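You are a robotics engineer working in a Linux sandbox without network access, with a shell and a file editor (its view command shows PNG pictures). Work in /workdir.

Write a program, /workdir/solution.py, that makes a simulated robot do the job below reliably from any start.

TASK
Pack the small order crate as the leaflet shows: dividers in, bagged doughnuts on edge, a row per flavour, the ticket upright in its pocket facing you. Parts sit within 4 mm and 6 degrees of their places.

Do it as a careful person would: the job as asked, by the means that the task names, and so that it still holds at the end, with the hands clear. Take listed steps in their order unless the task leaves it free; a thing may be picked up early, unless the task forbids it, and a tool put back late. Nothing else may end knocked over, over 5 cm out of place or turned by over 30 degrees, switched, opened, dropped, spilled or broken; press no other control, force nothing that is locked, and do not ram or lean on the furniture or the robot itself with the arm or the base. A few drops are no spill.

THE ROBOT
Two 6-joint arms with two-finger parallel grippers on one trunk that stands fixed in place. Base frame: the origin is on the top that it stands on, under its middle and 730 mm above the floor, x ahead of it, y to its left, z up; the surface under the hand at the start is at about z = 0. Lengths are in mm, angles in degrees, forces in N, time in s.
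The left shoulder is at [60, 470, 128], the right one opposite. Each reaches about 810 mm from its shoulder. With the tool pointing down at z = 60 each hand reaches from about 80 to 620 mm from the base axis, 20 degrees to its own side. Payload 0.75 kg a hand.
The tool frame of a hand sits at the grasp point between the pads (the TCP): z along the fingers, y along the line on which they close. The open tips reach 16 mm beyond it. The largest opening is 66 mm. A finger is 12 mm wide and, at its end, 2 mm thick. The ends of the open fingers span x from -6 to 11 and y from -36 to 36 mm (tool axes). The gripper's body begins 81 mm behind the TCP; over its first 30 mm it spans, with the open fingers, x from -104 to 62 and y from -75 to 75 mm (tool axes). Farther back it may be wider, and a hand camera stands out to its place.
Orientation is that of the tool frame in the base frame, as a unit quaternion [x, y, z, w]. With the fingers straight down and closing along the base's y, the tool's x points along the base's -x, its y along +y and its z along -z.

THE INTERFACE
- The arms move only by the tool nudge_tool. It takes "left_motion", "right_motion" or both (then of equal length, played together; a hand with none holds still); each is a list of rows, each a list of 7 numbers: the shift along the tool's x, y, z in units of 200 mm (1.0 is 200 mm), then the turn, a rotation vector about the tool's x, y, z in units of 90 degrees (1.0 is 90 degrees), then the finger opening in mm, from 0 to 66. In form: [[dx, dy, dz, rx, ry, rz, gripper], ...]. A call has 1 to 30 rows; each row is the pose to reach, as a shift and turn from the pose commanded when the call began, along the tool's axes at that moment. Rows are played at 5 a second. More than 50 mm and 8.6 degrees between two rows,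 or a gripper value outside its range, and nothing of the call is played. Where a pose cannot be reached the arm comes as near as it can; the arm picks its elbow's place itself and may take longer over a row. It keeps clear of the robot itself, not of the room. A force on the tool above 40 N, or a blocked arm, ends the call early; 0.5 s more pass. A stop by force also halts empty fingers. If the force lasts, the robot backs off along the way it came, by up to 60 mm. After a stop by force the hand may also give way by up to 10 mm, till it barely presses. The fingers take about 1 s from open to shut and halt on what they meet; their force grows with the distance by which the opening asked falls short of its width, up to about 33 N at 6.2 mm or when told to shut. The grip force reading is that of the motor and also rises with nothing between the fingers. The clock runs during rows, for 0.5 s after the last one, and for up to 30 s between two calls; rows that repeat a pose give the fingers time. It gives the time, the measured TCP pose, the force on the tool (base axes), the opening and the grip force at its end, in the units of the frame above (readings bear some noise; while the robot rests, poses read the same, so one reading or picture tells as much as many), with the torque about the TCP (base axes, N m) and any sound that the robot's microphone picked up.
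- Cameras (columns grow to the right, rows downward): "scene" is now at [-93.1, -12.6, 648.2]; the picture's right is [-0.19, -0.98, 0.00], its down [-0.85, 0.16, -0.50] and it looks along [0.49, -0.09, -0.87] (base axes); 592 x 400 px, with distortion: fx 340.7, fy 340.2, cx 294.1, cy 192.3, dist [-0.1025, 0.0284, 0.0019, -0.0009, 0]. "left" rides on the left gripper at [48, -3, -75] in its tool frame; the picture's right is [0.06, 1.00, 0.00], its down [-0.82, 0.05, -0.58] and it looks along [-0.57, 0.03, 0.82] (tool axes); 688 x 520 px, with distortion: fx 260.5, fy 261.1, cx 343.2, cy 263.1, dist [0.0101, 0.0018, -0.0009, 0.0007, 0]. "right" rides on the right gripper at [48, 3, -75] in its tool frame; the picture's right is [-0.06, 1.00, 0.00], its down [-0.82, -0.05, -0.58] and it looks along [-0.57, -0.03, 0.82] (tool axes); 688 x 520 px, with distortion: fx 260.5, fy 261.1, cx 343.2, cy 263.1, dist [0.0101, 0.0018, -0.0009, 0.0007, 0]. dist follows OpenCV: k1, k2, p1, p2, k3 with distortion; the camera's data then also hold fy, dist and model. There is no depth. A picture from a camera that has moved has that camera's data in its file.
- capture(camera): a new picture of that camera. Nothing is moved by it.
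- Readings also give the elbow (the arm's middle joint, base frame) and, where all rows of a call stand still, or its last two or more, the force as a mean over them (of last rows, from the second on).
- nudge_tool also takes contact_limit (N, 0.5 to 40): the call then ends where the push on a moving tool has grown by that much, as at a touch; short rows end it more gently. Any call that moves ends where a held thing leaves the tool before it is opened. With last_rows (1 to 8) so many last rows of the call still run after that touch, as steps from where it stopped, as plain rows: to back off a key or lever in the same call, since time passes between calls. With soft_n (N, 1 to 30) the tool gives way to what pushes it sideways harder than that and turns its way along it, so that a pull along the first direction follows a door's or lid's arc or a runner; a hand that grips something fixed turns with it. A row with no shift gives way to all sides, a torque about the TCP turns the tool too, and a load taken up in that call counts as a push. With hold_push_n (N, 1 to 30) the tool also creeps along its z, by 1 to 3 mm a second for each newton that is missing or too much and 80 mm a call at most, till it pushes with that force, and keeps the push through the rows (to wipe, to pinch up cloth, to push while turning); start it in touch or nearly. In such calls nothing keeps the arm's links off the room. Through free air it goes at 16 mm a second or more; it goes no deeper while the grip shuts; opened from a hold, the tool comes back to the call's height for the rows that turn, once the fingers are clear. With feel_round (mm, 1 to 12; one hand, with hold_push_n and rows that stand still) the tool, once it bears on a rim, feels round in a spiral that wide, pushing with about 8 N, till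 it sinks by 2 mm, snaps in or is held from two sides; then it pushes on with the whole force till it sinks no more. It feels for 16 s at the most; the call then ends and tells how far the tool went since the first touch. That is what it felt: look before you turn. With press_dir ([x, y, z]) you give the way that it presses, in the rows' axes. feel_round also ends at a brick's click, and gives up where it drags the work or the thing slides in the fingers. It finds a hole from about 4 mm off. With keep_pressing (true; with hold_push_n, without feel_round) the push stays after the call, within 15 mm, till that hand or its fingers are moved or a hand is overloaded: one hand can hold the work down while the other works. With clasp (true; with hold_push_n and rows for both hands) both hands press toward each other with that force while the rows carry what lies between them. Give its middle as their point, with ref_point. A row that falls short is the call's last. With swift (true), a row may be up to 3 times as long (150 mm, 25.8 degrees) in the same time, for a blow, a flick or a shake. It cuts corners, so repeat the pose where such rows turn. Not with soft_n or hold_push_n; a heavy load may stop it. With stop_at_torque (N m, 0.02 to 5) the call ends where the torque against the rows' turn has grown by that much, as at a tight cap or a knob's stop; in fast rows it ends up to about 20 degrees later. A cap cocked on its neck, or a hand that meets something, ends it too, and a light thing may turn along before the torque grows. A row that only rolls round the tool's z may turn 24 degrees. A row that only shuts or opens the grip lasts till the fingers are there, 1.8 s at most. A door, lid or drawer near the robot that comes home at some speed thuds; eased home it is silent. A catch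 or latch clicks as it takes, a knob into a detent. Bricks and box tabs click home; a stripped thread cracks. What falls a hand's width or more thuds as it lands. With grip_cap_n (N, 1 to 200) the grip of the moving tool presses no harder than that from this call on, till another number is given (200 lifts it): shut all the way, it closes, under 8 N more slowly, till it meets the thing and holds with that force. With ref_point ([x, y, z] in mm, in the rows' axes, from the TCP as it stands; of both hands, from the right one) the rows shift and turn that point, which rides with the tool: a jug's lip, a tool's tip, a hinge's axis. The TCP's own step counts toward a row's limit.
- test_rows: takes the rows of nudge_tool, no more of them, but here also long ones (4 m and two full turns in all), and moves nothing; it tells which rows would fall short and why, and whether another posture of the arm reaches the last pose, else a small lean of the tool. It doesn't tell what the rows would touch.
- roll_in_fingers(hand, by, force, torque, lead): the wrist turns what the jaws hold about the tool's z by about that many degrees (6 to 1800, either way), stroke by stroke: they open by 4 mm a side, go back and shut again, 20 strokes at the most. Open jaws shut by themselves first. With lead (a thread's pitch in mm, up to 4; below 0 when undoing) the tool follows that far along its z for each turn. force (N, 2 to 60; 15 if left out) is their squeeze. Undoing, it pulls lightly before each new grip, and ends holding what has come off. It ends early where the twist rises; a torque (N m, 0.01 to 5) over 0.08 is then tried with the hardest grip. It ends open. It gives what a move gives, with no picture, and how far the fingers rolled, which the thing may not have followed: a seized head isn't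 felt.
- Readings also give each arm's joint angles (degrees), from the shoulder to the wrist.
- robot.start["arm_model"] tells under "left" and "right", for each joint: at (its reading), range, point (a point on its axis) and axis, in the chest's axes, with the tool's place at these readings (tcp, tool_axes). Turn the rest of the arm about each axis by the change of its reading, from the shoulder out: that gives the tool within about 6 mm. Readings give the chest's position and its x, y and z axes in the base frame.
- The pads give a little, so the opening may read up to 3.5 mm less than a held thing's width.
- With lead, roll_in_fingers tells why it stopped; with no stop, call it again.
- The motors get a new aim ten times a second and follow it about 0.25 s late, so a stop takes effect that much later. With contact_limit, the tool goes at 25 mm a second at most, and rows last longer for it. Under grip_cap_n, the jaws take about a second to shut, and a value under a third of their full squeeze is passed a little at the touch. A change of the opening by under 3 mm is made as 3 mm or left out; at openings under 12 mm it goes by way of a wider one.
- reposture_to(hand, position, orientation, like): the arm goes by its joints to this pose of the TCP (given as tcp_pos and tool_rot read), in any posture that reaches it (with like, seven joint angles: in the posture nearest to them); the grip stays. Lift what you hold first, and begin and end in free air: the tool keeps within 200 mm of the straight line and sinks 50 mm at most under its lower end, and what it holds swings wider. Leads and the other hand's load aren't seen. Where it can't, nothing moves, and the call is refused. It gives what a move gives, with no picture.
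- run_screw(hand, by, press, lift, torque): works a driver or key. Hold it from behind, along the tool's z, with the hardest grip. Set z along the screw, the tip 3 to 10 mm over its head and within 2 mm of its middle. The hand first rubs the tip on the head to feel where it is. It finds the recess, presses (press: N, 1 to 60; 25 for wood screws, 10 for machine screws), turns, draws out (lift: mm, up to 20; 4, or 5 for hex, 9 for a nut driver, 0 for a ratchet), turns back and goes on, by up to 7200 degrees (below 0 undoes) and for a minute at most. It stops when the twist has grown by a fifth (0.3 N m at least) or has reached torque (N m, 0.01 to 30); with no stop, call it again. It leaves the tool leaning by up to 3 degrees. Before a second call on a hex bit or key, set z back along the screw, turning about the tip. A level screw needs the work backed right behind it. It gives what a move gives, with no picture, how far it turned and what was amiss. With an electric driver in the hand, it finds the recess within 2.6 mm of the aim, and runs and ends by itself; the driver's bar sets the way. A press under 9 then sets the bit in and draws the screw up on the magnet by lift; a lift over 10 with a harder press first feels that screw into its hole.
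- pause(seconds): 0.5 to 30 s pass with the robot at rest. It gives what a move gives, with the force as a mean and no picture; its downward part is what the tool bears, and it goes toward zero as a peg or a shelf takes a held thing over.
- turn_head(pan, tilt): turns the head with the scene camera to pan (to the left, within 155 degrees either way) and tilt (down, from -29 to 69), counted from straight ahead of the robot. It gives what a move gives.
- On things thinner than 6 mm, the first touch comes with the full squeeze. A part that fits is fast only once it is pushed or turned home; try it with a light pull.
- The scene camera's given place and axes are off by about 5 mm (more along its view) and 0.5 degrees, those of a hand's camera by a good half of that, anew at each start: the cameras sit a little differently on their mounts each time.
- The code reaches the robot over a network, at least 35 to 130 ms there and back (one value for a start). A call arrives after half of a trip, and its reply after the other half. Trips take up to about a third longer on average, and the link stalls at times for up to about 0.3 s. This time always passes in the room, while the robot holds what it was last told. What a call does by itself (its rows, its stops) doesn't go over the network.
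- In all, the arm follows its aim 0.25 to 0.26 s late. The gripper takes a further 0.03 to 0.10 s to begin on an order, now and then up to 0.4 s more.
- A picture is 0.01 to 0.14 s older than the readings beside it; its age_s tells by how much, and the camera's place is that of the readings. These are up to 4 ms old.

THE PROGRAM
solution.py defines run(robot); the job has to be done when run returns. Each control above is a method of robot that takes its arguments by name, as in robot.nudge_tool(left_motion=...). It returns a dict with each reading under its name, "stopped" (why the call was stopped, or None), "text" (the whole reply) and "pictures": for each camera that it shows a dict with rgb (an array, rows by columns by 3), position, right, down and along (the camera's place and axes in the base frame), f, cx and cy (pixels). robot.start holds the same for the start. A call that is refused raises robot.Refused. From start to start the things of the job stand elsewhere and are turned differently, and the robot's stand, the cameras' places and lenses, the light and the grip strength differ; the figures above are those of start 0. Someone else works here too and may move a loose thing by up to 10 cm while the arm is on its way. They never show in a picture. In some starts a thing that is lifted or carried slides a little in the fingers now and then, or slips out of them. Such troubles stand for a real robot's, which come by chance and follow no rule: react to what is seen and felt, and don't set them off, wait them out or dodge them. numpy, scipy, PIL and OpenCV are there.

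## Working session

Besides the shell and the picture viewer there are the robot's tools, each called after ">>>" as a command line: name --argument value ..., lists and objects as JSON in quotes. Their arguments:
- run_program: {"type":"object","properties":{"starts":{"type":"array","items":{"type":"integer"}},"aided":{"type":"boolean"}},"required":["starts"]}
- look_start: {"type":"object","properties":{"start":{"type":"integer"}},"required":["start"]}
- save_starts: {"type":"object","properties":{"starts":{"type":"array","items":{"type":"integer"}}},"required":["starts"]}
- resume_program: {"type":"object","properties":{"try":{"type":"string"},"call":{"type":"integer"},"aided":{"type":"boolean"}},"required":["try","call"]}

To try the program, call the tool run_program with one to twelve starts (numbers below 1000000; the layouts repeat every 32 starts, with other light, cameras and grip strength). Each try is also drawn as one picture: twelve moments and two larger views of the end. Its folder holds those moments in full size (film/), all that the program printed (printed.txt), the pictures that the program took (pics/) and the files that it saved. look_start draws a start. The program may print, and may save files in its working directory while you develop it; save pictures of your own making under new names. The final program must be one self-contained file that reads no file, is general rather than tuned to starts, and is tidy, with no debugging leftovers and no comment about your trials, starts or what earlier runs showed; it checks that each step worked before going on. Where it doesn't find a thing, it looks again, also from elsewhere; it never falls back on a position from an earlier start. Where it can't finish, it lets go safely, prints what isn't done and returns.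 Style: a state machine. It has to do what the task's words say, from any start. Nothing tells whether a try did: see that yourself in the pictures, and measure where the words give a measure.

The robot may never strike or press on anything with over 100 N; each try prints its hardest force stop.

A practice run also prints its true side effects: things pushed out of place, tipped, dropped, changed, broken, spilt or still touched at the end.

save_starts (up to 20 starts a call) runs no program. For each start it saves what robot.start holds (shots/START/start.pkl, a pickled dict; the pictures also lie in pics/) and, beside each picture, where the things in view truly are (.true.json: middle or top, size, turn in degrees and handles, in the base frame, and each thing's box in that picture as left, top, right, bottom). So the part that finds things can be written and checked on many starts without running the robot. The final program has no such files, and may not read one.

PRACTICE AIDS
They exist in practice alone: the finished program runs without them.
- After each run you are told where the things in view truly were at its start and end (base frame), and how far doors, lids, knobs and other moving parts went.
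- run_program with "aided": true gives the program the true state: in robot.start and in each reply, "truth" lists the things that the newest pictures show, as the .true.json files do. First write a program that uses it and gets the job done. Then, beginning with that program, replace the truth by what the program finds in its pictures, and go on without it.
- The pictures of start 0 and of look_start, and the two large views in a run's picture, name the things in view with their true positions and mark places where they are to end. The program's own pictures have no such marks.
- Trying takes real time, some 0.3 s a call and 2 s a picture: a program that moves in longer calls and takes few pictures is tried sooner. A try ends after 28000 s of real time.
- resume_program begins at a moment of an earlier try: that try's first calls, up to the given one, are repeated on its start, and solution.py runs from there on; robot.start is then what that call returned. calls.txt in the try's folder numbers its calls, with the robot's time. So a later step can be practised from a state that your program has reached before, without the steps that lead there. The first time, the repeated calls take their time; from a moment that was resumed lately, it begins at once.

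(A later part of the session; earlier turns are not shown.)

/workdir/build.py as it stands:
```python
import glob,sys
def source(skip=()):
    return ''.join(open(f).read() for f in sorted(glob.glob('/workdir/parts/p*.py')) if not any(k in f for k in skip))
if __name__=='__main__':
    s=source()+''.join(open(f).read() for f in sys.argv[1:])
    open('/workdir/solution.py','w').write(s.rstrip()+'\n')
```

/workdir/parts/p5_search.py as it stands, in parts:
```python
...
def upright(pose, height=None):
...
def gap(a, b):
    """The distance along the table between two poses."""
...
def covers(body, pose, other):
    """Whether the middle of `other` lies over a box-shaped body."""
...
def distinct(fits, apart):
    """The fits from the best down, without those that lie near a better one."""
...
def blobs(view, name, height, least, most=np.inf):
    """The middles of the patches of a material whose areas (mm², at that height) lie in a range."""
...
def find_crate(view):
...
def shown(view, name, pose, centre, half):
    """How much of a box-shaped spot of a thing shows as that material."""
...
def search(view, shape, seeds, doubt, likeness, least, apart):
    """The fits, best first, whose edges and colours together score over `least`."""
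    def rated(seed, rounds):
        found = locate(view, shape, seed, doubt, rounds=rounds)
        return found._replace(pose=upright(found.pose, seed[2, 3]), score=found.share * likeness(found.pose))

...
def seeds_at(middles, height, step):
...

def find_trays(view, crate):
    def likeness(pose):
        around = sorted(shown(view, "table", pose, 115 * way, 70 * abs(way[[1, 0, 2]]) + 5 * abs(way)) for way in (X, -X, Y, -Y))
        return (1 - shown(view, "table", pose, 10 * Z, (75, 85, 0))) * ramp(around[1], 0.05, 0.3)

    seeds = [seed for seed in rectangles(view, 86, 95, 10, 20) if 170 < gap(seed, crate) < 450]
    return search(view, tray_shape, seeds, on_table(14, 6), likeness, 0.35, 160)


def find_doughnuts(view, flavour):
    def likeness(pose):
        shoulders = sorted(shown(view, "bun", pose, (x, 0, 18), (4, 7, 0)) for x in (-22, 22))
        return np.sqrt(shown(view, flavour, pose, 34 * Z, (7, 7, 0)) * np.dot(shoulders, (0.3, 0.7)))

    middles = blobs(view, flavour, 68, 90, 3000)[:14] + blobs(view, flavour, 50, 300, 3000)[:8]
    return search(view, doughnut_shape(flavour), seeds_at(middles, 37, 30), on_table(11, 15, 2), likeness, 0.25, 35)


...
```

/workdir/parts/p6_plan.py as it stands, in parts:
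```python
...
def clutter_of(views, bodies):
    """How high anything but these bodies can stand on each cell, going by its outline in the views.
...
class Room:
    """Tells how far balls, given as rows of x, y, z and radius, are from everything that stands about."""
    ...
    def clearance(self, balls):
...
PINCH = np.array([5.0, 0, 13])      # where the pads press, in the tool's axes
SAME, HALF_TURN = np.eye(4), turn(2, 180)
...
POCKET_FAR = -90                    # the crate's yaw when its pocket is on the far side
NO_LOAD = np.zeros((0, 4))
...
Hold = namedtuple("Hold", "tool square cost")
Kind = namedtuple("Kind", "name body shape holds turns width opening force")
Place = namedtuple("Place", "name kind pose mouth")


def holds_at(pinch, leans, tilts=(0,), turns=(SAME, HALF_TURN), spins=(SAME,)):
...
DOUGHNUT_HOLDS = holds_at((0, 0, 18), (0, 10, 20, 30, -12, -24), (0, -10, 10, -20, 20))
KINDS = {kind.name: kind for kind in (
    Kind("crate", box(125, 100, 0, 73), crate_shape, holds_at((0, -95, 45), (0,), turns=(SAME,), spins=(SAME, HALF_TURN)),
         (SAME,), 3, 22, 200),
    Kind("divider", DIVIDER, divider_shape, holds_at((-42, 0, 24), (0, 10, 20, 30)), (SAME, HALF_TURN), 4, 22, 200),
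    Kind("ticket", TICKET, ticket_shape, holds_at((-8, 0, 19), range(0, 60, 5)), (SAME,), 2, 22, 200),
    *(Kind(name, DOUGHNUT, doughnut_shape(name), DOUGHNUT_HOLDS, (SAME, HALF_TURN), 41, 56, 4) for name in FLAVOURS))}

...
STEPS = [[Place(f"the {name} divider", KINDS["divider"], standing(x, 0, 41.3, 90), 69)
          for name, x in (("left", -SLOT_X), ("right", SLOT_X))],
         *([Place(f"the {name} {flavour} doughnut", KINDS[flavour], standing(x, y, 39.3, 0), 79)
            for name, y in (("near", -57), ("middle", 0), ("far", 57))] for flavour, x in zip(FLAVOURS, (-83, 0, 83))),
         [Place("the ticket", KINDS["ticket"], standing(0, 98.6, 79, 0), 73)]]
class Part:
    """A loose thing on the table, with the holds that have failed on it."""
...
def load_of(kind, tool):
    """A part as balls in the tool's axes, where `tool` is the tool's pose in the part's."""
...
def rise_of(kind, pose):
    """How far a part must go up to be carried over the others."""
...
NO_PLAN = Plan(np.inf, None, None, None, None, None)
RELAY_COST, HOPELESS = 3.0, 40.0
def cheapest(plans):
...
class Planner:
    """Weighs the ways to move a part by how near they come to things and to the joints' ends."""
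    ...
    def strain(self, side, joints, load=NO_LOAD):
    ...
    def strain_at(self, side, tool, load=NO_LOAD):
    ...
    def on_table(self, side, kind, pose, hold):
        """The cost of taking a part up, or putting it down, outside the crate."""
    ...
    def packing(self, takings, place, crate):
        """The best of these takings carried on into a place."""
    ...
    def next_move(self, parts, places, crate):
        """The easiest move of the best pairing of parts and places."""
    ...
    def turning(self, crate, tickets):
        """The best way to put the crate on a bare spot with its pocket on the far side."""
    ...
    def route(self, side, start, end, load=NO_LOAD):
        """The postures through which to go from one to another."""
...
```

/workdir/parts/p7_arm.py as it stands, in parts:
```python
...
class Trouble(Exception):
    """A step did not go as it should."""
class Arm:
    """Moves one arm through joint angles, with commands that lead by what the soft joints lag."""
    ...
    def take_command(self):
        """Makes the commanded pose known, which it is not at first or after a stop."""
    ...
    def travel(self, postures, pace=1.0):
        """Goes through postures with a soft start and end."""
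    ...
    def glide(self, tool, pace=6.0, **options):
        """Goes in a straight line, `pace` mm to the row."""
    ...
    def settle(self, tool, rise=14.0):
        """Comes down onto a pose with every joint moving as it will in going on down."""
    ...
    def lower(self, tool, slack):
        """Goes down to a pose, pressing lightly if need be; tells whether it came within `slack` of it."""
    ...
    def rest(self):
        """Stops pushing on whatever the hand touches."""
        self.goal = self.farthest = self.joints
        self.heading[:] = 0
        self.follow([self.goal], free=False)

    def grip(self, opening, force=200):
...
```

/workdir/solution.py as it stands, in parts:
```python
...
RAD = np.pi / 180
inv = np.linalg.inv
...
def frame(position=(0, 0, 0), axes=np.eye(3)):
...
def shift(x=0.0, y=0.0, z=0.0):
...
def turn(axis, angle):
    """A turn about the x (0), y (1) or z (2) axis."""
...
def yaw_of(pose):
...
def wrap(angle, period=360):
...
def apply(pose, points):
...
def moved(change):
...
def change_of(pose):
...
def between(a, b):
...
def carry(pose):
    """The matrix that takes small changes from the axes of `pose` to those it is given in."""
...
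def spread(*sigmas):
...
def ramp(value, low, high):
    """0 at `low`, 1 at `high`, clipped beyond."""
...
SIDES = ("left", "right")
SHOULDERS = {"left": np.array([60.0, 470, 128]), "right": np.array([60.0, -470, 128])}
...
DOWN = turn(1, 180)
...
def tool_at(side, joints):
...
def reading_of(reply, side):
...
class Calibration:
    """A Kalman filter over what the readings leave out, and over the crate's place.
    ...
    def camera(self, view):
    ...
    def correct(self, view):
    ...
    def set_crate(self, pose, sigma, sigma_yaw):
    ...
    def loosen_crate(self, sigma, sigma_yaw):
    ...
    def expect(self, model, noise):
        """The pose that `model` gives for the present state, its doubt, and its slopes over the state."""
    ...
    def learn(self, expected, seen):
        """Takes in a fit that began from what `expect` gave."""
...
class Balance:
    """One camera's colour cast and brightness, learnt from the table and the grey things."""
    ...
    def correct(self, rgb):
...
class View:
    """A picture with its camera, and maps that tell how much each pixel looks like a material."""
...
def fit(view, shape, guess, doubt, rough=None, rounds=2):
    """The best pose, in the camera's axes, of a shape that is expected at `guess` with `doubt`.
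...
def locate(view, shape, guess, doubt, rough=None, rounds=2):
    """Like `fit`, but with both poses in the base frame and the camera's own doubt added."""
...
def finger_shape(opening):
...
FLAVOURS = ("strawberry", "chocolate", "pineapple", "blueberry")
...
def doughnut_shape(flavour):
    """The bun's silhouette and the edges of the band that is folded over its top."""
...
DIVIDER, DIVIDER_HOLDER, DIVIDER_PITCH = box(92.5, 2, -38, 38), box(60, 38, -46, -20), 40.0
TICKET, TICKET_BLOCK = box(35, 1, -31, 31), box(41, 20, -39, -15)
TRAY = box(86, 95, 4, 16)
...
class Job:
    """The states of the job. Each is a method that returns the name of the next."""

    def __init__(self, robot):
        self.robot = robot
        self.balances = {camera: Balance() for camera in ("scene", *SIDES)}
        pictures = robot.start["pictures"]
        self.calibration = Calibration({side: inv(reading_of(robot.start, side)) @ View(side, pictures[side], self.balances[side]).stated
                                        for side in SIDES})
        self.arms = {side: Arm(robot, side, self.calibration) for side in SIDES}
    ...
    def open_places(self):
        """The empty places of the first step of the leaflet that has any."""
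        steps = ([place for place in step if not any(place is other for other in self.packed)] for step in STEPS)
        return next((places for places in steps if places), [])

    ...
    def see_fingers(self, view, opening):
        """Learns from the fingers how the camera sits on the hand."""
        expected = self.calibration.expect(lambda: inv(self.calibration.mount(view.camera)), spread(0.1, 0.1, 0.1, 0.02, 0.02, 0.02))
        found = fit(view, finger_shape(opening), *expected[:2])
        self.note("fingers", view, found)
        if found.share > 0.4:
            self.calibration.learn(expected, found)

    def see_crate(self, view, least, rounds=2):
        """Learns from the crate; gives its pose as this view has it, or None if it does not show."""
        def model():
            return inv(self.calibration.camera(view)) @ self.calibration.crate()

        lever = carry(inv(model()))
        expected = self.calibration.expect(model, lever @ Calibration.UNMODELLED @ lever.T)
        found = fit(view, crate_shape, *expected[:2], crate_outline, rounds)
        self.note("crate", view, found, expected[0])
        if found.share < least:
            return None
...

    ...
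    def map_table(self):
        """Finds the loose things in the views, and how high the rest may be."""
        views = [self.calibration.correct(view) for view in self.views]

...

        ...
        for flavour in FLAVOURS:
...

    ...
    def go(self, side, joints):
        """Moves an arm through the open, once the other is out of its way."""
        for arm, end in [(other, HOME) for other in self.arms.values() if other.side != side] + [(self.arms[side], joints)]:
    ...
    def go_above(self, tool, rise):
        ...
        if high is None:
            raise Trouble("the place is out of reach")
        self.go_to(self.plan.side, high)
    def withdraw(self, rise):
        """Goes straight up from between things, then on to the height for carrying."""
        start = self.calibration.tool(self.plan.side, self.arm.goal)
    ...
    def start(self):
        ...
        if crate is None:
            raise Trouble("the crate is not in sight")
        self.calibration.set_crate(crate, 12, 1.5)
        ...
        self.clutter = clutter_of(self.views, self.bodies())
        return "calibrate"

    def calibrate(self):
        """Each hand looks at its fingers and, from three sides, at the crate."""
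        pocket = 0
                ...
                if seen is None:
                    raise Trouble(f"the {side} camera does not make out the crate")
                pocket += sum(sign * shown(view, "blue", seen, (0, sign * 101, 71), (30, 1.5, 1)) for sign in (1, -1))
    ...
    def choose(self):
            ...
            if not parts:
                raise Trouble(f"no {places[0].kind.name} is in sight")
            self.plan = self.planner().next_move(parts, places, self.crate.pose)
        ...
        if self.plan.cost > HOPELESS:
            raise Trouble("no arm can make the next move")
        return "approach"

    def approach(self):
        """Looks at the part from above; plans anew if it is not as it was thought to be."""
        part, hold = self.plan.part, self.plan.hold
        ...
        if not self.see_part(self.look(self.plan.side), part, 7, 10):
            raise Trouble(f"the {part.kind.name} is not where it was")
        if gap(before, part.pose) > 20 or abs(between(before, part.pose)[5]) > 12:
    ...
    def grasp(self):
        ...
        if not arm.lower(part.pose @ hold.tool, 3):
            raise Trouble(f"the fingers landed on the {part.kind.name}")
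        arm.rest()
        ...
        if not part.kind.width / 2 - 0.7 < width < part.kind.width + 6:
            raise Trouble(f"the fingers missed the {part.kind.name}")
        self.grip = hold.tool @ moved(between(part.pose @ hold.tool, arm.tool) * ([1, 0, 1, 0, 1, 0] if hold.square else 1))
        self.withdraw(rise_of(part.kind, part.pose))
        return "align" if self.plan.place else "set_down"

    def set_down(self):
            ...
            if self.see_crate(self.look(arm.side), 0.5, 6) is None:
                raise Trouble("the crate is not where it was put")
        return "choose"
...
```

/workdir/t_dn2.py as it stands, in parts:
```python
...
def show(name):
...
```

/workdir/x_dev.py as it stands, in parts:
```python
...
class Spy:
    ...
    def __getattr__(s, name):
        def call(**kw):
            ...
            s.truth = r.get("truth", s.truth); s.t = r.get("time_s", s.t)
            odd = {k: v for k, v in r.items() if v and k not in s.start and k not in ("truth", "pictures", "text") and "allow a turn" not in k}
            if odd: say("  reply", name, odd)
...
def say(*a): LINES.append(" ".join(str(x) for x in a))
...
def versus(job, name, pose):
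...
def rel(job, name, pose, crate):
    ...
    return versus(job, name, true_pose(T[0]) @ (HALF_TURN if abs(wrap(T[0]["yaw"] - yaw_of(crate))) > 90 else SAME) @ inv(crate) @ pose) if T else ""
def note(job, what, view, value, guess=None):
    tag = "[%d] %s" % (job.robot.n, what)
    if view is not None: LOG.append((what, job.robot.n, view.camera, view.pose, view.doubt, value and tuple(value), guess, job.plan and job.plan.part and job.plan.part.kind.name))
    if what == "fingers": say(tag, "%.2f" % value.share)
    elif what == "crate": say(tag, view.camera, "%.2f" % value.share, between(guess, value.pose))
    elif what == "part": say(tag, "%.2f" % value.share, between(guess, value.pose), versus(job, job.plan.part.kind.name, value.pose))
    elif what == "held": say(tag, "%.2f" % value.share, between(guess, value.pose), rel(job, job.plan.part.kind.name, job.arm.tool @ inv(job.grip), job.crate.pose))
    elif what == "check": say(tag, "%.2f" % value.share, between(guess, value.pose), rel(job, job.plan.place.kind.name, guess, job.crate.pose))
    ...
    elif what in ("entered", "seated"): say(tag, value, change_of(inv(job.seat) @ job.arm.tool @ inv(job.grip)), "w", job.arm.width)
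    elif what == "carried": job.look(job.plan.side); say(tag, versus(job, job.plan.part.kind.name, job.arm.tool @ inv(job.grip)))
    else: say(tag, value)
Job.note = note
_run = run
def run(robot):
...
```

View /workdir/pics/a.png

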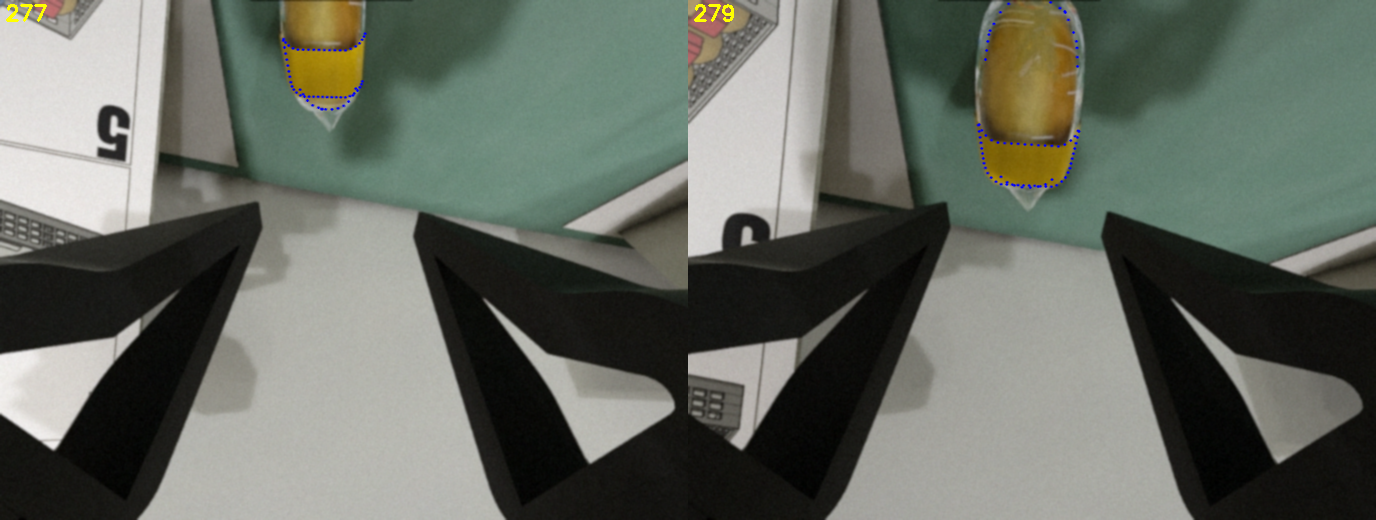

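```bash
cd /workdir && python - <<'E'
import re
p='parts/p5_search.py';s=open(p).read()
a=s.index('def find_doughnuts')
s=s[:a]+'''def doughnut_likeness(flavour):
    def likeness(view, pose):
        shoulders = sorted(shown(view, "bun", pose, (x, 0, 18), (4, 7, 0)) for x in (-22, 22))
        return np.sqrt(shown(view, flavour, pose, 34 * Z, (7, 7, 0)) * np.dot(shoulders, (0.3, 0.7)))
    return likeness


def divider_likeness(view, pose):
    return shown(view, "blue", pose, 15 * Z, (80, 0, 18))


def ticket_likeness(view, pose):
    side = np.sign(apply(inv(pose), view.pose[:3, 3])[1])
    card = (1 - shown(view, "coloured", pose, 24 * Z, (25, 0, 4))) * ramp(shown(view, "blue", pose, 10 * Z, (50, 30, 20)), 0.04, 0.01)
    return np.sqrt(card * shown(view, "wood", pose, (0, 14 * side, -17), (34, 3, 0)))


def find_doughnuts(view, flavour):
    middles = blobs(view, flavour, 68, 90, 3000)[:14] + blobs(view, flavour, 50, 300, 3000)[:8]
    return search(view, doughnut_shape(flavour), seeds_at(middles, 37, 30), on_table(11, 15, 2), doughnut_likeness(flavour), 0.25, 35)


def divider_offsets(count):
    return DIVIDER_PITCH * (np.arange(count) - (count - 1) / 2)


def find_dividers(view, count):
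    """The fits of a group of one or two dividers that stand side by side."""
    def likeness(view, pose):
        return min(divider_likeness(view, pose @ shift(y=offset)) for offset in divider_offsets(count))

    seeds = seeds_at(blobs(view, "blue", 55, 100)[:5], 46, 15)
    return search(view, divider_pair_shape if count == 2 else divider_shape, seeds, on_table(22, 10), likeness, 0.15, 60)


def find_tickets(view):
    seeds = seeds_at(blobs(view, "wood", 12, 500, 9000)[:10], 39, 30)
    return search(view, ticket_in_block_shape, seeds, on_table(15, 15), ticket_likeness, 0.3, 50)


'''
s=s.replace("score=found.share * likeness(found.pose))","score=found.share * likeness(view, found.pose))")
s=s.replace('''def find_trays(view, crate):
    def likeness(pose):''','''def find_trays(view, crate):
    def likeness(view, pose):''')
open(p,'w').write(s)
p='parts/p6_plan.py';s=open(p).read()
s=s.replace('"name body shape holds turns width opening force")','"name body shape likeness holds turns width opening force")')
s=s.replace('''crate_shape, holds_at((0, -95, 45), (0,), turns=(SAME,), spins=(SAME, HALF_TURN)),
         (SAME,), 3, 22, 200),''','''crate_shape, None,
         holds_at((0, -95, 45), (0,), turns=(SAME,), spins=(SAME, HALF_TURN)), (SAME,), 3, 22, 200),''')
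s=s.replace('DIVIDER, divider_shape, holds_at','DIVIDER, divider_shape, divider_likeness, holds_at')
s=s.replace('TICKET, ticket_shape, holds_at','TICKET, ticket_shape, ticket_likeness, holds_at')
s=s.replace('''doughnut_shape(name), DOUGHNUT_HOLDS, (SAME, HALF_TURN), 41, 56, 4) for name in FLAVOURS))}''','''doughnut_shape(name), doughnut_likeness(name), DOUGHNUT_HOLDS, (SAME, HALF_TURN), 41, 56, 4)
      for name in FLAVOURS))}''')
open(p,'w').write(s)
E
cat > parts/p8_job.py <<'E'
# ---------------------------------------------------------------------------- the job

HOME = np.array([0.0, -20, 95, 0, 75, 0])
TUCKED = np.array([-10.0, 90, 0, 100])
HEAD_TURNS = (((0, 60), (42, 58), (-42, 58)), ((15, 50), (70, 62), (-70, 62), (-15, 68)))
DITHER = ((0, 0), (0, 1.2), (0, -1.2), (1.2, 0), (-1.2, 0), (0, 2.4), (0, -2.4))
PATIENCE = 6        # troubles in a row before a step is left undone


class Job:
    """The states of the job. Each is a method that returns the name of the next."""

    def __init__(self, robot):
        self.robot = robot
        self.balances = {camera: Balance() for camera in ("scene", *SIDES)}
        pictures = robot.start["pictures"]
        self.calibration = Calibration({side: inv(reading_of(robot.start, side)) @ View(side, pictures[side], self.balances[side]).stated
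                                        for side in SIDES})
        self.arms = {side: Arm(robot, side, self.calibration) for side in SIDES}
        self.views, self.clutter, self.calibrated = [], None, False
        self.crate = Part(KINDS["crate"], None)
        self.parts, self.fixtures = [], []
        self.packed, self.skipped = [], []
        self.plan, self.grip, self.seat = NO_PLAN, None, None
        self.troubles = self.misses = 0

    # ------------------------------------------------------------------ knowing and seeing

    @property
    def arm(self):
        return self.arms[self.plan.side]

    @property
    def load(self):
        return NO_LOAD if self.grip is None else load_of(self.plan.part.kind, self.grip)

    def bodies(self, without=None):
        loose = [(part.kind.body, part.pose) for part in [self.crate] + self.parts if part is not without and part.pose is not None]
        return self.fixtures + loose + [(place.kind.body, self.crate.pose @ place.pose) for place in self.packed]

    def planner(self, without=None):
        if without is None and self.grip is not None:
            without = self.plan.part
        return Planner(self.calibration, Room(self.clutter, self.bodies(without)))

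    def open_places(self):
        """The empty places of the first step of the leaflet that has any."""
        steps = ([place for place in step if place not in self.packed + self.skipped] for step in STEPS)
        return next((places for places in steps if places), [])

    def holding(self):
        kind = self.plan.part.kind
        return kind.width / 2 - 0.7 < self.arm.width < kind.width + 6

    def look(self, camera):
        picture = self.robot.capture(camera=camera)["pictures"][camera]
        return self.calibration.correct(View(camera, picture, self.balances[camera]))

    def see_fingers(self, view, opening):
        """Learns from the fingers how the camera sits on the hand."""
        expected = self.calibration.expect(lambda: inv(self.calibration.mount(view.camera)), spread(0.1, 0.1, 0.1, 0.02, 0.02, 0.02))
        found = fit(view, finger_shape(opening), *expected[:2])
        note(self, "fingers", view, found)
        if found.share > 0.4:
            self.calibration.learn(expected, found)

    def see_crate(self, view, least, rounds=3):
        """Learns from the crate; gives its pose as this view has it, or None if it does not show."""
        def model():
            return inv(self.calibration.camera(view)) @ self.calibration.crate()

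        lever = carry(inv(model()))
        expected = self.calibration.expect(model, lever @ Calibration.UNMODELLED @ lever.T)
        found = fit(view, crate_shape, *expected[:2], crate_outline, rounds)
        note(self, "crate", view, found, expected[0])
        if found.share < least:
            return None
        self.calibration.learn(expected, found)
        self.crate.pose = self.calibration.crate()
        return self.calibration.correct(view).pose @ found.pose

    def follow_crate(self, view):
        """The pose of the crate, which may have been nudged, in a view of a hand."""
        for sigma, sigma_yaw, rounds in ((1.5, 0.6, 3), (8, 4, 9)):
            self.calibration.loosen_crate(sigma, sigma_yaw)
            crate = self.see_crate(view, 0.48, rounds)
            if crate is not None:
                return crate
        raise Trouble("the crate is not where it was")

    def follow_part(self, part, sigma, sigma_yaw):
        """Corrects, with the working hand's camera, the pose of a part that stands on the table."""
        view = self.look(self.plan.side)
        if part is self.crate:
            self.follow_crate(view)
            return
        shape = ticket_in_block_shape if part.kind.name == "ticket" else part.kind.shape
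        found = locate(view, shape, part.pose, on_table(sigma, sigma_yaw), rounds=3)
        note(self, "part", view, found, part.pose)
        if found.share * part.kind.likeness(view, found.pose) < 0.15:
            raise Trouble(f"the {part.kind.name} is not where it was")
        part.pose = upright(found.pose, part.pose[2, 3])

    def follow_grip(self, view):
        """Corrects how the part sits in the fingers, where it may have slid or swung."""
        kind, mount = self.plan.part.kind, self.calibration.mount(view.camera)
        guess, lever = inv(self.grip @ mount), carry(self.grip @ frame(PINCH))
        still, slid = (fit(view, kind.shape, guess, lever @ spread(sigma, 0.2, sigma, 0.3, sigma_turn, 0.3) @ lever.T, rounds=3)
                       for sigma, sigma_turn in ((1.2, 1), (6, 8)))
        found = slid if slid.score > still.score + 4 else still
        note(self, "held", view, found, guess, still, slid)
        if found.share > 0.2:
            self.grip = inv(mount @ found.pose)

    def look_around(self, thoroughly):
        """Takes new views of the table: with the head, and if need be with the hands too."""
        self.views = []
        for pan, tilt in HEAD_TURNS[0] + HEAD_TURNS[1] * thoroughly:
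            self.robot.turn_head(pan=pan, tilt=tilt)
            self.views.append(self.look("scene"))
        if self.clutter is None:
            self.clutter = clutter_of(self.views, [])
        for side, waist, roll in product(SIDES * thoroughly, (0, 45, 90), (0, 160)):
            joints = np.r_[waist * -np.sign(SHOULDERS[side][1]), TUCKED, roll]
            if self.grip is None and self.planner().strain(side, joints) < 3:
                self.go(side, joints)
                self.views.append(self.look(side))

    def spot_crate(self):
        """Finds the crate anew in the views."""
        before = self.crate.pose
        for view in self.views:
            pose = find_crate(view)
            if pose is not None:
                flipped = before is not None and abs(wrap(yaw_of(pose) - yaw_of(before))) > 90
                self.calibration.set_crate(pose @ turn(2, 180 * flipped), 12, 1.5)
                if self.see_crate(view, 0.25) is not None:
                    return
        raise Trouble("the crate is not in sight")

    def map_table(self):
        """Finds the loose things in the views, and how high the rest may be."""
        views, before = [self.calibration.correct(view) for view in self.views], self.parts

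        def poses(finder, *arguments, apart):
            fits = distinct([found for view in views for found in finder(view, *arguments)], apart)
            return [found.pose for found in fits if not covers(self.crate.kind.body, self.crate.pose, found.pose)]

        trays = poses(find_trays, self.crate.pose, apart=160)
        self.fixtures, self.parts = [(TRAY, pose) for pose in trays], []
        for flavour in FLAVOURS:
            self.parts += [Part(KINDS[flavour], upright(pose, 36 + TRAY[0, 2] * any(covers(TRAY, tray, pose) for tray in trays)))
                           for pose in poses(find_doughnuts, flavour, apart=35)]
        for pose in poses(find_tickets, apart=60)[:1]:
            self.parts.append(Part(KINDS["ticket"], pose if wrap(yaw_of(pose)) < 0 else pose @ HALF_TURN))
            self.fixtures.append((TICKET_BLOCK, pose))
        count = 2 - sum(place.kind.name == "divider" for place in self.packed)
        for pose in poses(find_dividers, count, apart=60)[:1] if count else []:
            self.parts += [Part(KINDS["divider"], pose @ shift(y=offset)) for offset in divider_offsets(count)]
            self.fixtures.append((DIVIDER_HOLDER, pose))
        for part in self.parts:
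            part.failed = [way for old in before if old.kind is part.kind and gap(old.pose, part.pose) < 18 for way in old.failed]
        self.clutter = clutter_of(views, self.bodies())

    # ------------------------------------------------------------------ moving

    def go(self, side, joints):
        """Moves an arm through the open, once the other is out of its way."""
        for arm, end in [(other, HOME) for other in self.arms.values() if other.side != side] + [(self.arms[side], joints)]:
            if abs(arm.goal - end).max() > 0.5:
                arm.travel(self.planner().route(arm.side, arm.goal, end, self.load if arm.side == self.plan.side else NO_LOAD))

    def go_to(self, side, tool):
        self.go(side, self.calibration.joints(side, tool))

    def above(self, tool, rise):
        high = self.planner().above(self.plan.side, tool, rise, self.load)[1]
        if high is None:
            raise Trouble("the place is out of reach")
        return high

    def withdraw(self, rise):
        """Goes straight up from between things, then on to the height for carrying."""
        start = self.calibration.tool(self.plan.side, self.arm.goal)
        self.arm.glide(shift(z=35) @ start, 5, free=False)
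        self.arm.glide(self.above(start, rise), 12)

    def view_crate(self, side, tilt=0, roll=0):
        """Takes a view in which a hand's camera has the whole crate before it."""
        middle = apply(self.crate.pose, 40 * Z)
        way, planner = middle - SHOULDERS[side], self.planner()
        base = frame(middle) @ turn(2, np.arctan2(way[1], way[0]) / RAD) @ turn(0, tilt)
        poses = [(lean, base @ turn(1, -lean) @ DOWN @ turn(2, roll) @ shift(25, 0, -190)) for lean in range(-10, 65, 5)]
        self.go_to(side, min(poses, key=lambda pair: (pair[0] / 30) ** 2 + planner.strain_at(side, pair[1]))[1])
        return self.look(side)

    def nearest_first(self):
        return sorted(SIDES, key=lambda side: gap(frame(SHOULDERS[side]), self.crate.pose))

    # ------------------------------------------------------------------ the states

    def start(self):
        for arm in self.arms.values():
            arm.travel([np.r_[arm.goal[0], TUCKED, arm.goal[5]], HOME])
        return "survey"

    def survey(self):
        if self.clutter is not None:
            self.go(SIDES[0], HOME)
        self.look_around(thoroughly=self.troubles > 1)
        self.spot_crate()
        if not self.calibrated:
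            self.clutter = clutter_of(self.views, self.bodies())
            return "calibrate"
        if self.grip is None:
            self.map_table()
        return "choose"

    def calibrate(self):
        """Each hand looks at its fingers and, from three sides, at the crate."""
        pocket = 0
        for side in self.nearest_first():
            sightings = 0
            for tilt, roll, opening in ((0, 0, 66), (14, 50, 41), (-14, -50, 54), (10, -25, 66), (-10, 25, 48)):
                if sightings < 3:
                    self.arms[side].opening = opening
                    view = self.view_crate(side, tilt, roll)
                    self.see_fingers(view, self.arms[side].width)
                    self.views.append(view)
                    crate = self.see_crate(view, 0.55, 9)
                    if crate is not None:
                        sightings += 1
                        pocket += sum(sign * shown(view, "blue", crate, (0, sign * 101, 71), (30, 1.5, 1)) for sign in (1, -1))
            if sightings < 2:
                raise Trouble(f"the {side} camera does not make out the crate")
        note(self, "pocket", None, pocket)
        self.calibration.state[Calibration.CRATE][2] += 180 * (pocket < 0)
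        self.crate.pose, self.calibrated = self.calibration.crate(), True
        self.map_table()
        return "choose"

    def choose(self):
        places = self.open_places()
        if not places:
            return "inspect"
        if self.grip is not None:
            return self.choose_for_held(places)
        if not self.packed and abs(wrap(yaw_of(self.crate.pose) - POCKET_FAR)) > 15:
            tickets = [part for part in self.parts if part.kind.name == "ticket"]
            plan = self.planner(self.crate).turning(self.crate, tickets)
        else:
            parts = [part for part in self.parts if part.kind is places[0].kind]
            if not parts:
                raise Trouble(f"no {places[0].kind.name} is in sight")
            plan = self.planner().next_move(parts, places, self.crate.pose)
        note(self, "plan", None, plan)
        if plan.cost > HOPELESS:
            raise Trouble("no arm can make the next move")
        self.plan, self.misses = plan, 0
        return "approach"

    def choose_for_held(self, places):
        """Packs what is in the hand if it can; else it goes back to where it stood."""
        planner, held = self.planner(), self.plan._replace(cost=0, hold=self.plan.hold._replace(tool=self.grip))
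        plan = cheapest(planner.packing([held], place, self.crate.pose) for place in places if place.kind is held.part.kind)
        if plan.cost < HOPELESS and held.hold.square and self.misses < len(DITHER):
            self.plan = plan
            return "align"
        held.part.failed.append((held.side, self.plan.hold))
        self.plan = self.plan._replace(goal=held.part.pose, place=None)
        return "set_down"

    def approach(self):
        """Looks at the part from above; plans anew if it is not as it was thought to be."""
        part, hold = self.plan.part, self.plan.hold
        before = part.pose
        self.arm.opening = part.kind.opening
        self.go_to(self.plan.side, self.above(part.pose @ hold.tool @ shift(z=-50), rise_of(part.kind, part.pose) - 40))
        self.follow_part(part, 7, 10)
        return "choose" if gap(before, part.pose) > 20 or abs(between(before, part.pose)[5]) > 12 else "grasp"

    def grasp(self):
        part, hold, arm = self.plan.part, self.plan.hold, self.arm
        tips = apply(part.pose @ hold.tool, [(PINCH[0], side * (part.kind.opening / 2 + 6), -4) for side in (-1, 1)])
        if self.planner(part).room.clearance(np.c_[tips, (6, 6)]) < 6:
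            arm.opening = min(part.kind.opening, part.kind.width + 9)
        arm.glide(shift(z=25) @ part.pose @ hold.tool @ shift(z=-25), 12)
        self.follow_part(part, 2, 3)
        part.failed.append((arm.side, hold))
        arm.settle(shift(z=30 + 10 * (part is self.crate)) @ part.pose @ hold.tool)
        if not arm.lower(part.pose @ hold.tool, 3):
            raise Trouble(f"the fingers landed on the {part.kind.name}")
        arm.rest()
        arm.grip(0, part.kind.force)
        note(self, "grasp", None, arm.width)
        if not self.holding():
            raise Trouble(f"the fingers missed the {part.kind.name}")
        part.failed.pop()
        self.grip = hold.tool @ moved(between(part.pose @ hold.tool, arm.tool) * ([1, 0, 1, 0, 1, 0] if hold.square else 1))
        self.withdraw(rise_of(part.kind, part.pose))
        return "align" if self.plan.place else "set_down"

    def set_down(self):
        part, goal, arm = self.plan.part, self.plan.goal, self.arm
        self.go_to(arm.side, self.above(goal @ self.grip, rise_of(part.kind, goal)))
        view = self.look(arm.side)
        if part is not self.crate and self.plan.hold.square:
            self.follow_grip(view)
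        note(self, "carried", None, None)
        arm.glide(shift(z=25) @ goal @ self.grip, 10)
        arm.lower(goal @ self.grip, 1)
        arm.rest()
        part.pose = upright(arm.tool @ inv(self.grip), goal[2, 3])
        arm.grip(part.kind.opening)
        self.grip = None
        self.withdraw(rise_of(part.kind, goal))
        if part is self.crate:
            self.calibration.set_crate(part.pose, 5, 3)
            self.follow_crate(self.view_crate(arm.side))
        return "choose"

    def align(self):
        """Brings the part over its place, and sees how the two lie to each other."""
        place, arm, kind = self.plan.place, self.arm, self.plan.part.kind
        seat = min((place.pose @ side for side in kind.turns), key=lambda pose: abs(between(self.plan.goal, self.crate.pose @ pose)[5]))
        self.go_to(arm.side, shift(z=rise_of(kind, seat)) @ self.crate.pose @ seat @ self.grip)
        view = self.look(arm.side)
        self.seat = self.follow_crate(view) @ seat
        self.follow_grip(view)
        if not self.holding():
            raise Trouble(f"the {kind.name} has left the fingers")
        return "insert"

    def insert(self):
        place, arm, kind = self.plan.place, self.arm, self.plan.part.kind
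        depth = place.mouth - place.pose[2, 3] - kind.body[:, 2].min()
        seat = self.seat @ shift(*DITHER[self.misses])

        def tool(height):
            return seat @ shift(z=height) @ self.grip

        for _ in range(3):
            arm.settle(tool(depth + 7))
            miss = change_of(inv(seat @ shift(z=depth + 7)) @ arm.tool @ inv(self.grip))
            if abs(miss[1]) < 0.7 and abs(miss[0]) < 1.5:
                break
        note(self, "hover", None, miss)
        entered = arm.lower(tool(depth - 7), 3.5)
        note(self, "entered", None, entered)
        seated = entered and arm.lower(tool(0), 1.5)
        note(self, "seated", None, seated)
        arm.rest()
        if not seated:
            arm.glide(tool(depth + 20), 5, free=False)
            self.misses += 1
            if self.misses == len(DITHER):
                raise Trouble(f"{place.name} does not go in")
            return "align"
        arm.grip(max(kind.width + 6, 14))
        self.parts.remove(self.plan.part)
        self.packed.append(place)
        self.grip = None
        self.withdraw(75)
        return "check"

    def check(self):
        view, place = self.look(self.plan.side), self.plan.place
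        crate = self.follow_crate(view)
        found = locate(view, place.kind.shape, crate @ place.pose, on_table(2, 3))
        note(self, "check", view, found, crate @ place.pose)
        self.troubles = 0
        return "choose"

    def recover(self):
        """Frees the working hand from whatever it is among."""
        if self.plan.side:
            arm = self.arm
            arm.rest()
            if self.grip is not None and not self.holding():
                self.grip = None
            if self.grip is None and arm.opening == 0:
                arm.grip(self.plan.part.kind.opening)
            if arm.tool[2, 3] < 150:
                self.withdraw(max(170 - arm.tool[2, 3], 40))
        if self.troubles > PATIENCE:
            self.skipped += self.open_places()
            self.troubles = 0
        return "survey" if self.open_places() else "finish"

    def inspect(self):
        self.view_crate(self.nearest_first()[0])
        return "finish"

    def finish(self):
        self.go(SIDES[0], HOME)
        for place in self.skipped:
            print(f"Not done: {place.name}")
        return None


def run(robot):
    job, state = Job(robot), "start"
    while state:
        try:
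            state = getattr(job, state)()
        except (Trouble, robot.Refused) as trouble:
            note(job, "TROUBLE", None, f"{state}: {trouble}")
            job.troubles += 1
            state = "recover"


E
python - <<'E'
p='/workdir/parts/p6_plan.py';s=open(p).read()
s=s.replace('''Place = namedtuple("Place", "name kind pose mouth")
''','''

class Place:
    """Where a part belongs, in the crate's axes, and the height at which it enters."""

    def __init__(self, name, kind, pose, mouth):
        self.name, self.kind, self.pose, self.mouth = name, kind, pose, mouth
''')
open(p,'w').write(s)
p='/workdir/parts/p7_arm.py';s=open(p).read()
s=s.replace('''        """Stops pushing on whatever the hand touches."""
''','''        """Stops pushing on whatever the hand touches."""
        if self.command is None:
            self.take_command()
''')
open(p,'w').write(s)
p='/workdir/x_dev.py';s=open(p).read()
s=s.replace('def note(job, what, view, value, guess=None):','def note(job, what, view, value, guess=None, *more):')
s=s.replace('Job.note = note\n','')
s=s.replace('''and "allow a turn" not in k}''','''and "allow a turn" not in k and "mean force" not in k}''')
s=s.replace('''say(tag, "%.2f" % value.share, between(guess, value.pose), versus(''','''say(tag, "%.2f" % value.share, "like %.2f" % job.plan.part.kind.likeness(view, value.pose), between(guess, value.pose), versus(''')
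s=s.replace('''say(tag, "%.2f" % value.share, between(guess, value.pose), rel(job, job.plan.part.kind.name, job.arm.tool @ inv(job.grip), job.crate.pose))''','''say(tag, "%.2f" % value.share, between(guess, value.pose)[[0, 2, 4]], "slid %+.1f" % (more[1].score - more[0].score), between(guess, more[1].pose)[[0, 2, 4]], rel(job, job.plan.part.kind.name, job.arm.tool @ inv(job.grip), job.crate.pose))''')
s=s.replace('''elif what == "carried": job.look(job.plan.side); say''','''elif what == "carried": say''')
s=s.replace('''    else: say(tag, value)
''','''    elif what == "TROUBLE":
        say(tag, value); print(tag, value[:100]); job.total = getattr(job, "total", 0) + 1
        if job.total > 7: raise SystemError("dev limit")
    else: say(tag, value)
''')
s=s.replace('job.plan and job.plan.part and','job.plan.part and')
open(p,'w').write(s)
E
python build.py x_dev.py && python -c "
exec(open('solution.py').read()); print(tool_at('left',HOME)[:3,3], tool_at('left',np.r_[0,TUCKED,0])[:3,3])"
```

```text
[403. 470. 335.] [362.  470.  286.2]
```

>>> run_program --starts '[2,0,3,6]' --aided true

```text
start 2: the program ran to its end; ended at 814 s after 389 calls; force stops 0; side effects: none; picture: runs/012_start2/film.png
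truly, at the start (base frame, mm): small order crate middle [332.0, -70.0, 37.0], turned -90.0 degrees; sealed strawberry doughnut middle [271.0, 135.0, 40.0], turned -90.0 degrees; sealed strawberry doughnut middle [449.0, 333.0, 36.0], turned -73.0 degrees; sealed strawberry doughnut middle [158.0, -27.0, 36.0], turned 91.0 degrees; sealed chocolate doughnut middle [217.0, 349.0, 36.0], turned -54.0 degrees; sealed chocolate doughnut middle [143.0, 179.0, 36.0], turned -136.0 degrees; sealed chocolate doughnut middle [195.0, -384.0, 36.0], turned -150.0 degrees; sealed pineapple doughnut middle [563.0, 194.0, 36.0], turned 13.0 degrees; sealed pineapple doughnut middle [139.0, -264.0, 36.0], turned 44.0 degrees; sealed pineapple doughnut middle [466.0, -257.0, 36.0], turned -78.0 degrees; crate divider middle [302.0, -476.0, 46.0], turned -91.0 degrees; crate divider middle [301.0, -516.0, 46.0], turned -91.0 degrees; order ticket middle [302.0, 357.0, 39.0], turned -79.0 degrees; sealed blueberry doughnut middle [328.0, 135.0, 40.0], turned -90.0 degrees; sealed blueberry doughnut middle [385.0, -359.0, 40.0], turned -90.0 degrees; ribbed steel tray middle [328.0, 177.0, 8.0], turned -90.0 degrees
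truly, at the end (base frame, mm): small order crate middle [333.0, -71.0, 37.0], turned -91.0 degrees; sealed strawberry doughnut middle [273.0, 14.0, 40.0], turned 89.0 degrees; sealed strawberry doughnut middle [327.0, 15.0, 40.0], turned 89.0 degrees; sealed strawberry doughnut middle [385.0, 13.0, 40.0], turned 89.0 degrees; sealed chocolate doughnut middle [272.0, -73.0, 40.0], turned 90.0 degrees; sealed chocolate doughnut middle [328.0, -69.0, 40.0], turned 89.0 degrees; sealed chocolate doughnut middle [386.0, -70.0, 40.0], turned 89.0 degrees; sealed pineapple doughnut middle [270.0, -153.0, 40.0], turned -91.0 degrees; sealed pineapple doughnut middle [385.0, -153.0, 40.0], turned -91.0 degrees; sealed pineapple doughnut middle [329.0, -153.0, 40.0], turned 89.0 degrees; crate divider middle [328.0, -112.0, 42.0], turned -91.0 degrees; crate divider middle [330.0, -29.0, 42.0], turned -91.0 degrees; order ticket middle [427.0, -72.0, 79.0], turned -90.0 degrees; sealed blueberry doughnut middle [385.0, -359.0, 40.0], turned -90.0 degrees; divider holder middle [302.0, -496.0, 13.0], turned -91.0 degrees; ticket holder middle [303.0, 357.0, 12.0], turned -78.0 degrees
[309] TROUBLE approach: the ticket is not where it was
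cpu 83

start 0: the program ran to its end; ended at 776 s after 266 calls; force stops 0; side effects: none; picture: runs/012_start0/film.png
truly, at the start (base frame, mm): small order crate middle [377.0, -121.0, 37.0], turned -1.0 degrees; sealed strawberry doughnut middle [173.0, 273.0, 36.0], turned 36.0 degrees; sealed strawberry doughnut middle [187.0, -7.0, 36.0], turned -21.0 degrees; sealed strawberry doughnut middle [345.0, -287.0, 40.0], turned -89.0 degrees; sealed chocolate doughnut middle [464.0, 123.0, 36.0], turned -135.0 degrees; sealed chocolate doughnut middle [385.0, 135.0, 40.0], turned -90.0 degrees; sealed chocolate doughnut middle [310.0, -578.0, 36.0], turned 148.0 degrees; sealed pineapple doughnut middle [451.0, 339.0, 36.0], turned -1.0 degrees; sealed pineapple doughnut middle [166.0, -147.0, 36.0], turned -153.0 degrees; sealed pineapple doughnut middle [119.0, -338.0, 36.0], turned -62.0 degrees; crate divider middle [315.0, -459.0, 46.0], turned -100.0 degrees; crate divider middle [307.0, -498.0, 46.0], turned -100.0 degrees; order ticket middle [229.0, 370.0, 39.0], turned -112.0 degrees; piston middle [448.0, 500.0, 62.0], turned -90.0 degrees; return spring middle [378.0, 500.0, 15.0], turned -90.0 degrees; sealed blueberry doughnut middle [403.0, -370.0, 40.0], turned -89.0 degrees
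truly, at the end (base frame, mm): small order crate middle [377.0, -121.0, 37.0], turned -1.0 degrees; sealed strawberry doughnut middle [173.0, 273.0, 36.0], turned 36.0 degrees; sealed strawberry doughnut middle [187.0, -7.0, 36.0], turned -21.0 degrees; sealed strawberry doughnut middle [345.0, -287.0, 40.0], turned -89.0 degrees; sealed chocolate doughnut middle [464.0, 123.0, 36.0], turned -135.0 degrees; sealed chocolate doughnut middle [385.0, 135.0, 40.0], turned -90.0 degrees; sealed chocolate doughnut middle [310.0, -578.0, 36.0], turned 148.0 degrees; sealed pineapple doughnut middle [451.0, 339.0, 36.0], turned -1.0 degrees; sealed pineapple doughnut middle [166.0, -147.0, 36.0], turned -153.0 degrees; sealed pineapple doughnut middle [119.0, -338.0, 36.0], turned -62.0 degrees; crate divider middle [315.0, -459.0, 46.0], turned -100.0 degrees; crate divider middle [307.0, -498.0, 46.0], turned -100.0 degrees; order ticket middle [229.0, 370.0, 39.0], turned -112.0 degrees; piston middle [448.0, 500.0, 62.0], turned -90.0 degrees; sealed blueberry doughnut middle [403.0, -370.0, 40.0], turned -89.0 degrees; piston holder middle [448.0, 500.0, 11.0], turned -90.0 degrees
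[23] TROUBLE choose: no arm can make the next move
[30] TROUBLE choose: no arm can make the next move
[74] TROUBLE choose: no arm can make the next move
[120] TROUBLE choose: no arm can make the next move
[166] TROUBLE choose: no arm can make the next move
[212] TROUBLE choose: no arm can make the next move
[258] TROUBLE choose: no arm can make the next move
[266] TROUBLE choose: no arm can make the next move
t):
  File "solution.py", line 1568, in run
    try: _run(spy)
         ~~~~^^^^^
  File "solution.py", line 1514, in run
    note(job, "TROUBLE", None, f"{state}: {trouble}")
    ~~~~^^^^^^^^^^^^^^^^^^^^^^^^^^^^^^^^^^^^^^^^^^^^^
  File "solution.py", line 1563, in note
    if job.total > 7: raise SystemError("dev limit")
                      ^^^^^^^^^^^^^^^^^^^^^^^^^^^^^^
SystemError: dev limit

cpu 402

start 3: the program ran to its end; ended at 780 s after 268 calls; force stops 0; side effects: none; picture: runs/012_start3/film.png
truly, at the start (base frame, mm): small order crate middle [212.0, -173.0, 37.0], turned 178.0 degrees; sealed strawberry doughnut middle [117.0, 122.0, 36.0], turned 103.0 degrees; sealed strawberry doughnut middle [196.0, 241.0, 36.0], turned -63.0 degrees; sealed strawberry doughnut middle [462.0, -361.0, 36.0], turned -45.0 degrees; sealed chocolate doughnut middle [271.0, 119.0, 40.0], turned -90.0 degrees; sealed chocolate doughnut middle [504.0, 133.0, 36.0], turned -103.0 degrees; sealed chocolate doughnut middle [141.0, -345.0, 36.0], turned -17.0 degrees; sealed pineapple doughnut middle [129.0, 15.0, 36.0], turned -54.0 degrees; sealed pineapple doughnut middle [419.0, -232.0, 36.0], turned 125.0 degrees; sealed pineapple doughnut middle [328.0, -459.0, 40.0], turned -90.0 degrees; crate divider middle [264.0, -593.0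, 46.0], turned -120.0 degrees; crate divider middle [245.0, -628.0, 46.0], turned -120.0 degrees; order ticket middle [328.0, 226.0, 39.0], turned -109.0 degrees; pump barrel middle [448.0, 480.0, 38.0], turned -90.0 degrees; piston middle [448.0, 400.0, 62.0], turned -90.0 degrees; sealed blueberry doughnut middle [385.0, -459.0, 40.0], turned -90.0 degrees
truly, at the end (base frame, mm): small order crate middle [212.0, -173.0, 37.0], turned 178.0 degrees; sealed strawberry doughnut middle [117.0, 122.0, 36.0], turned 103.0 degrees; sealed strawberry doughnut middle [196.0, 241.0, 36.0], turned -63.0 degrees; sealed strawberry doughnut middle [462.0, -361.0, 36.0], turned -45.0 degrees; sealed chocolate doughnut middle [271.0, 119.0, 40.0], turned -90.0 degrees; sealed chocolate doughnut middle [504.0, 133.0, 36.0], turned -103.0 degrees; sealed chocolate doughnut middle [141.0, -345.0, 36.0], turned -17.0 degrees; sealed pineapple doughnut middle [129.0, 15.0, 36.0], turned -54.0 degrees; sealed pineapple doughnut middle [419.0, -232.0, 36.0], turned 125.0 degrees; sealed pineapple doughnut middle [328.0, -459.0, 40.0], turned -90.0 degrees; crate divider middle [264.0, -593.0, 46.0], turned -120.0 degrees; crate divider middle [245.0, -628.0, 46.0], turned -120.0 degrees; order ticket middle [328.0, 226.0, 39.0], turned -109.0 degrees; pump barrel middle [448.0, 480.0, 38.0], turned -90.0 degrees; sealed blueberry doughnut middle [385.0, -459.0, 40.0], turned -90.0 degrees; piston middle [448.0, 400.0, 62.0], turned -90.0 degrees
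[24] TROUBLE choose: no arm can make the next move
[32] TROUBLE choose: no arm can make the next move
[76] TROUBLE choose: no arm can make the next move
[122] TROUBLE choose: no arm can make the next move
[168] TROUBLE choose: no arm can make the next move
[214] TROUBLE choose: no arm can make the next move
[260] TROUBLE choose: no arm can make the next move
[268] TROUBLE choose: no arm can make the next move
t):
  File "solution.py", line 1568, in run
    try: _run(spy)
         ~~~~^^^^^
  File "solution.py", line 1514, in run
    note(job, "TROUBLE", None, f"{state}: {trouble}")
    ~~~~^^^^^^^^^^^^^^^^^^^^^^^^^^^^^^^^^^^^^^^^^^^^^
  File "solution.py", line 1563, in note
    if job.total > 7: raise SystemError("dev limit")
                      ^^^^^^^^^^^^^^^^^^^^^^^^^^^^^^
SystemError: dev limit

cpu 395

start 6: the program ran to its end; ended at 1443 s after 745 calls; force stops 1, the hardest at 40 N; side effects: none; picture: runs/012_start6/film.png
truly, at the start (base frame, mm): small order crate middle [349.0, -67.0, 37.0], turned -91.0 degrees; sealed strawberry doughnut middle [163.0, -80.0, 36.0], turned -99.0 degrees; sealed strawberry doughnut middle [493.0, 292.0, 36.0], turned -174.0 degrees; sealed strawberry doughnut middle [355.0, -274.0, 40.0], turned -92.0 degrees; sealed chocolate doughnut middle [164.0, 285.0, 36.0], turned -159.0 degrees; sealed chocolate doughnut middle [85.0, 95.0, 36.0], turned 105.0 degrees; sealed chocolate doughnut middle [187.0, -193.0, 36.0], turned 5.0 degrees; sealed pineapple doughnut middle [459.0, 186.0, 36.0], turned -175.0 degrees; sealed pineapple doughnut middle [82.0, -274.0, 36.0], turned -146.0 degrees; sealed pineapple doughnut middle [221.0, -559.0, 36.0], turned -18.0 degrees; crate divider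 middle [323.0, -447.0, 46.0], turned -88.0 degrees; crate divider middle [324.0, -487.0, 46.0], turned -88.0 degrees; order ticket middle [395.0, 353.0, 39.0], turned -115.0 degrees; sealed blueberry doughnut middle [328.0, 135.0, 40.0], turned -90.0 degrees; sealed blueberry doughnut middle [409.0, -360.0, 40.0], turned -92.0 degrees; ribbed steel tray middle [328.0, 177.0, 8.0], turned -90.0 degrees
truly, at the end (base frame, mm): small order crate middle [352.0, -76.0, 37.0], turned -95.0 degrees; sealed strawberry doughnut middle [414.0, 4.0, 40.0], turned -95.0 degrees; sealed strawberry doughnut middle [357.0, 8.0, 40.0], turned 85.0 degrees; sealed strawberry doughnut middle [299.0, 14.0, 40.0], turned 85.0 degrees; sealed chocolate doughnut middle [291.0, -75.0, 40.0], turned -95.0 degrees; sealed chocolate doughnut middle [405.0, -84.0, 40.0], turned 85.0 degrees; sealed chocolate doughnut middle [348.0, -73.0, 40.0], turned -95.0 degrees; sealed pineapple doughnut middle [283.0, -156.0, 40.0], turned 85.0 degrees; sealed pineapple doughnut middle [398.0, -165.0, 40.0], turned 85.0 degrees; sealed pineapple doughnut middle [342.0, -159.0, 40.0], turned -95.0 degrees; crate divider middle [345.0, -118.0, 42.0], turned -95.0 degrees; crate divider middle [353.0, -34.0, 42.0], turned -95.0 degrees; order ticket middle [448.0, 331.0, 1.0], turned -115.0 degrees; piston middle [448.0, 500.0, 62.0], turned -90.0 degrees; sealed blueberry doughnut middle [409.0, -360.0, 40.0], turned -92.0 degrees; pump barrel middle [448.0, 580.0, 38.0], turned -90.0 degrees
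[360] TROUBLE insert: the left arm was stopped (left hand out of reach, approached as far as the arm can: row 1 (r
[376] TROUBLE set_down: the left arm was stopped (stopped: stopped in row 2 (left hand): the force on the tool pas
[490] TROUBLE insert: the ticket does not go in
[599] TROUBLE insert: the ticket does not go in
[634] TROUBLE grasp: the fingers missed the ticket
[688] TROUBLE grasp: the ticket is not where it was
[741] TROUBLE grasp: the ticket is not where it was
Not done: the ticket
cpu 166
```

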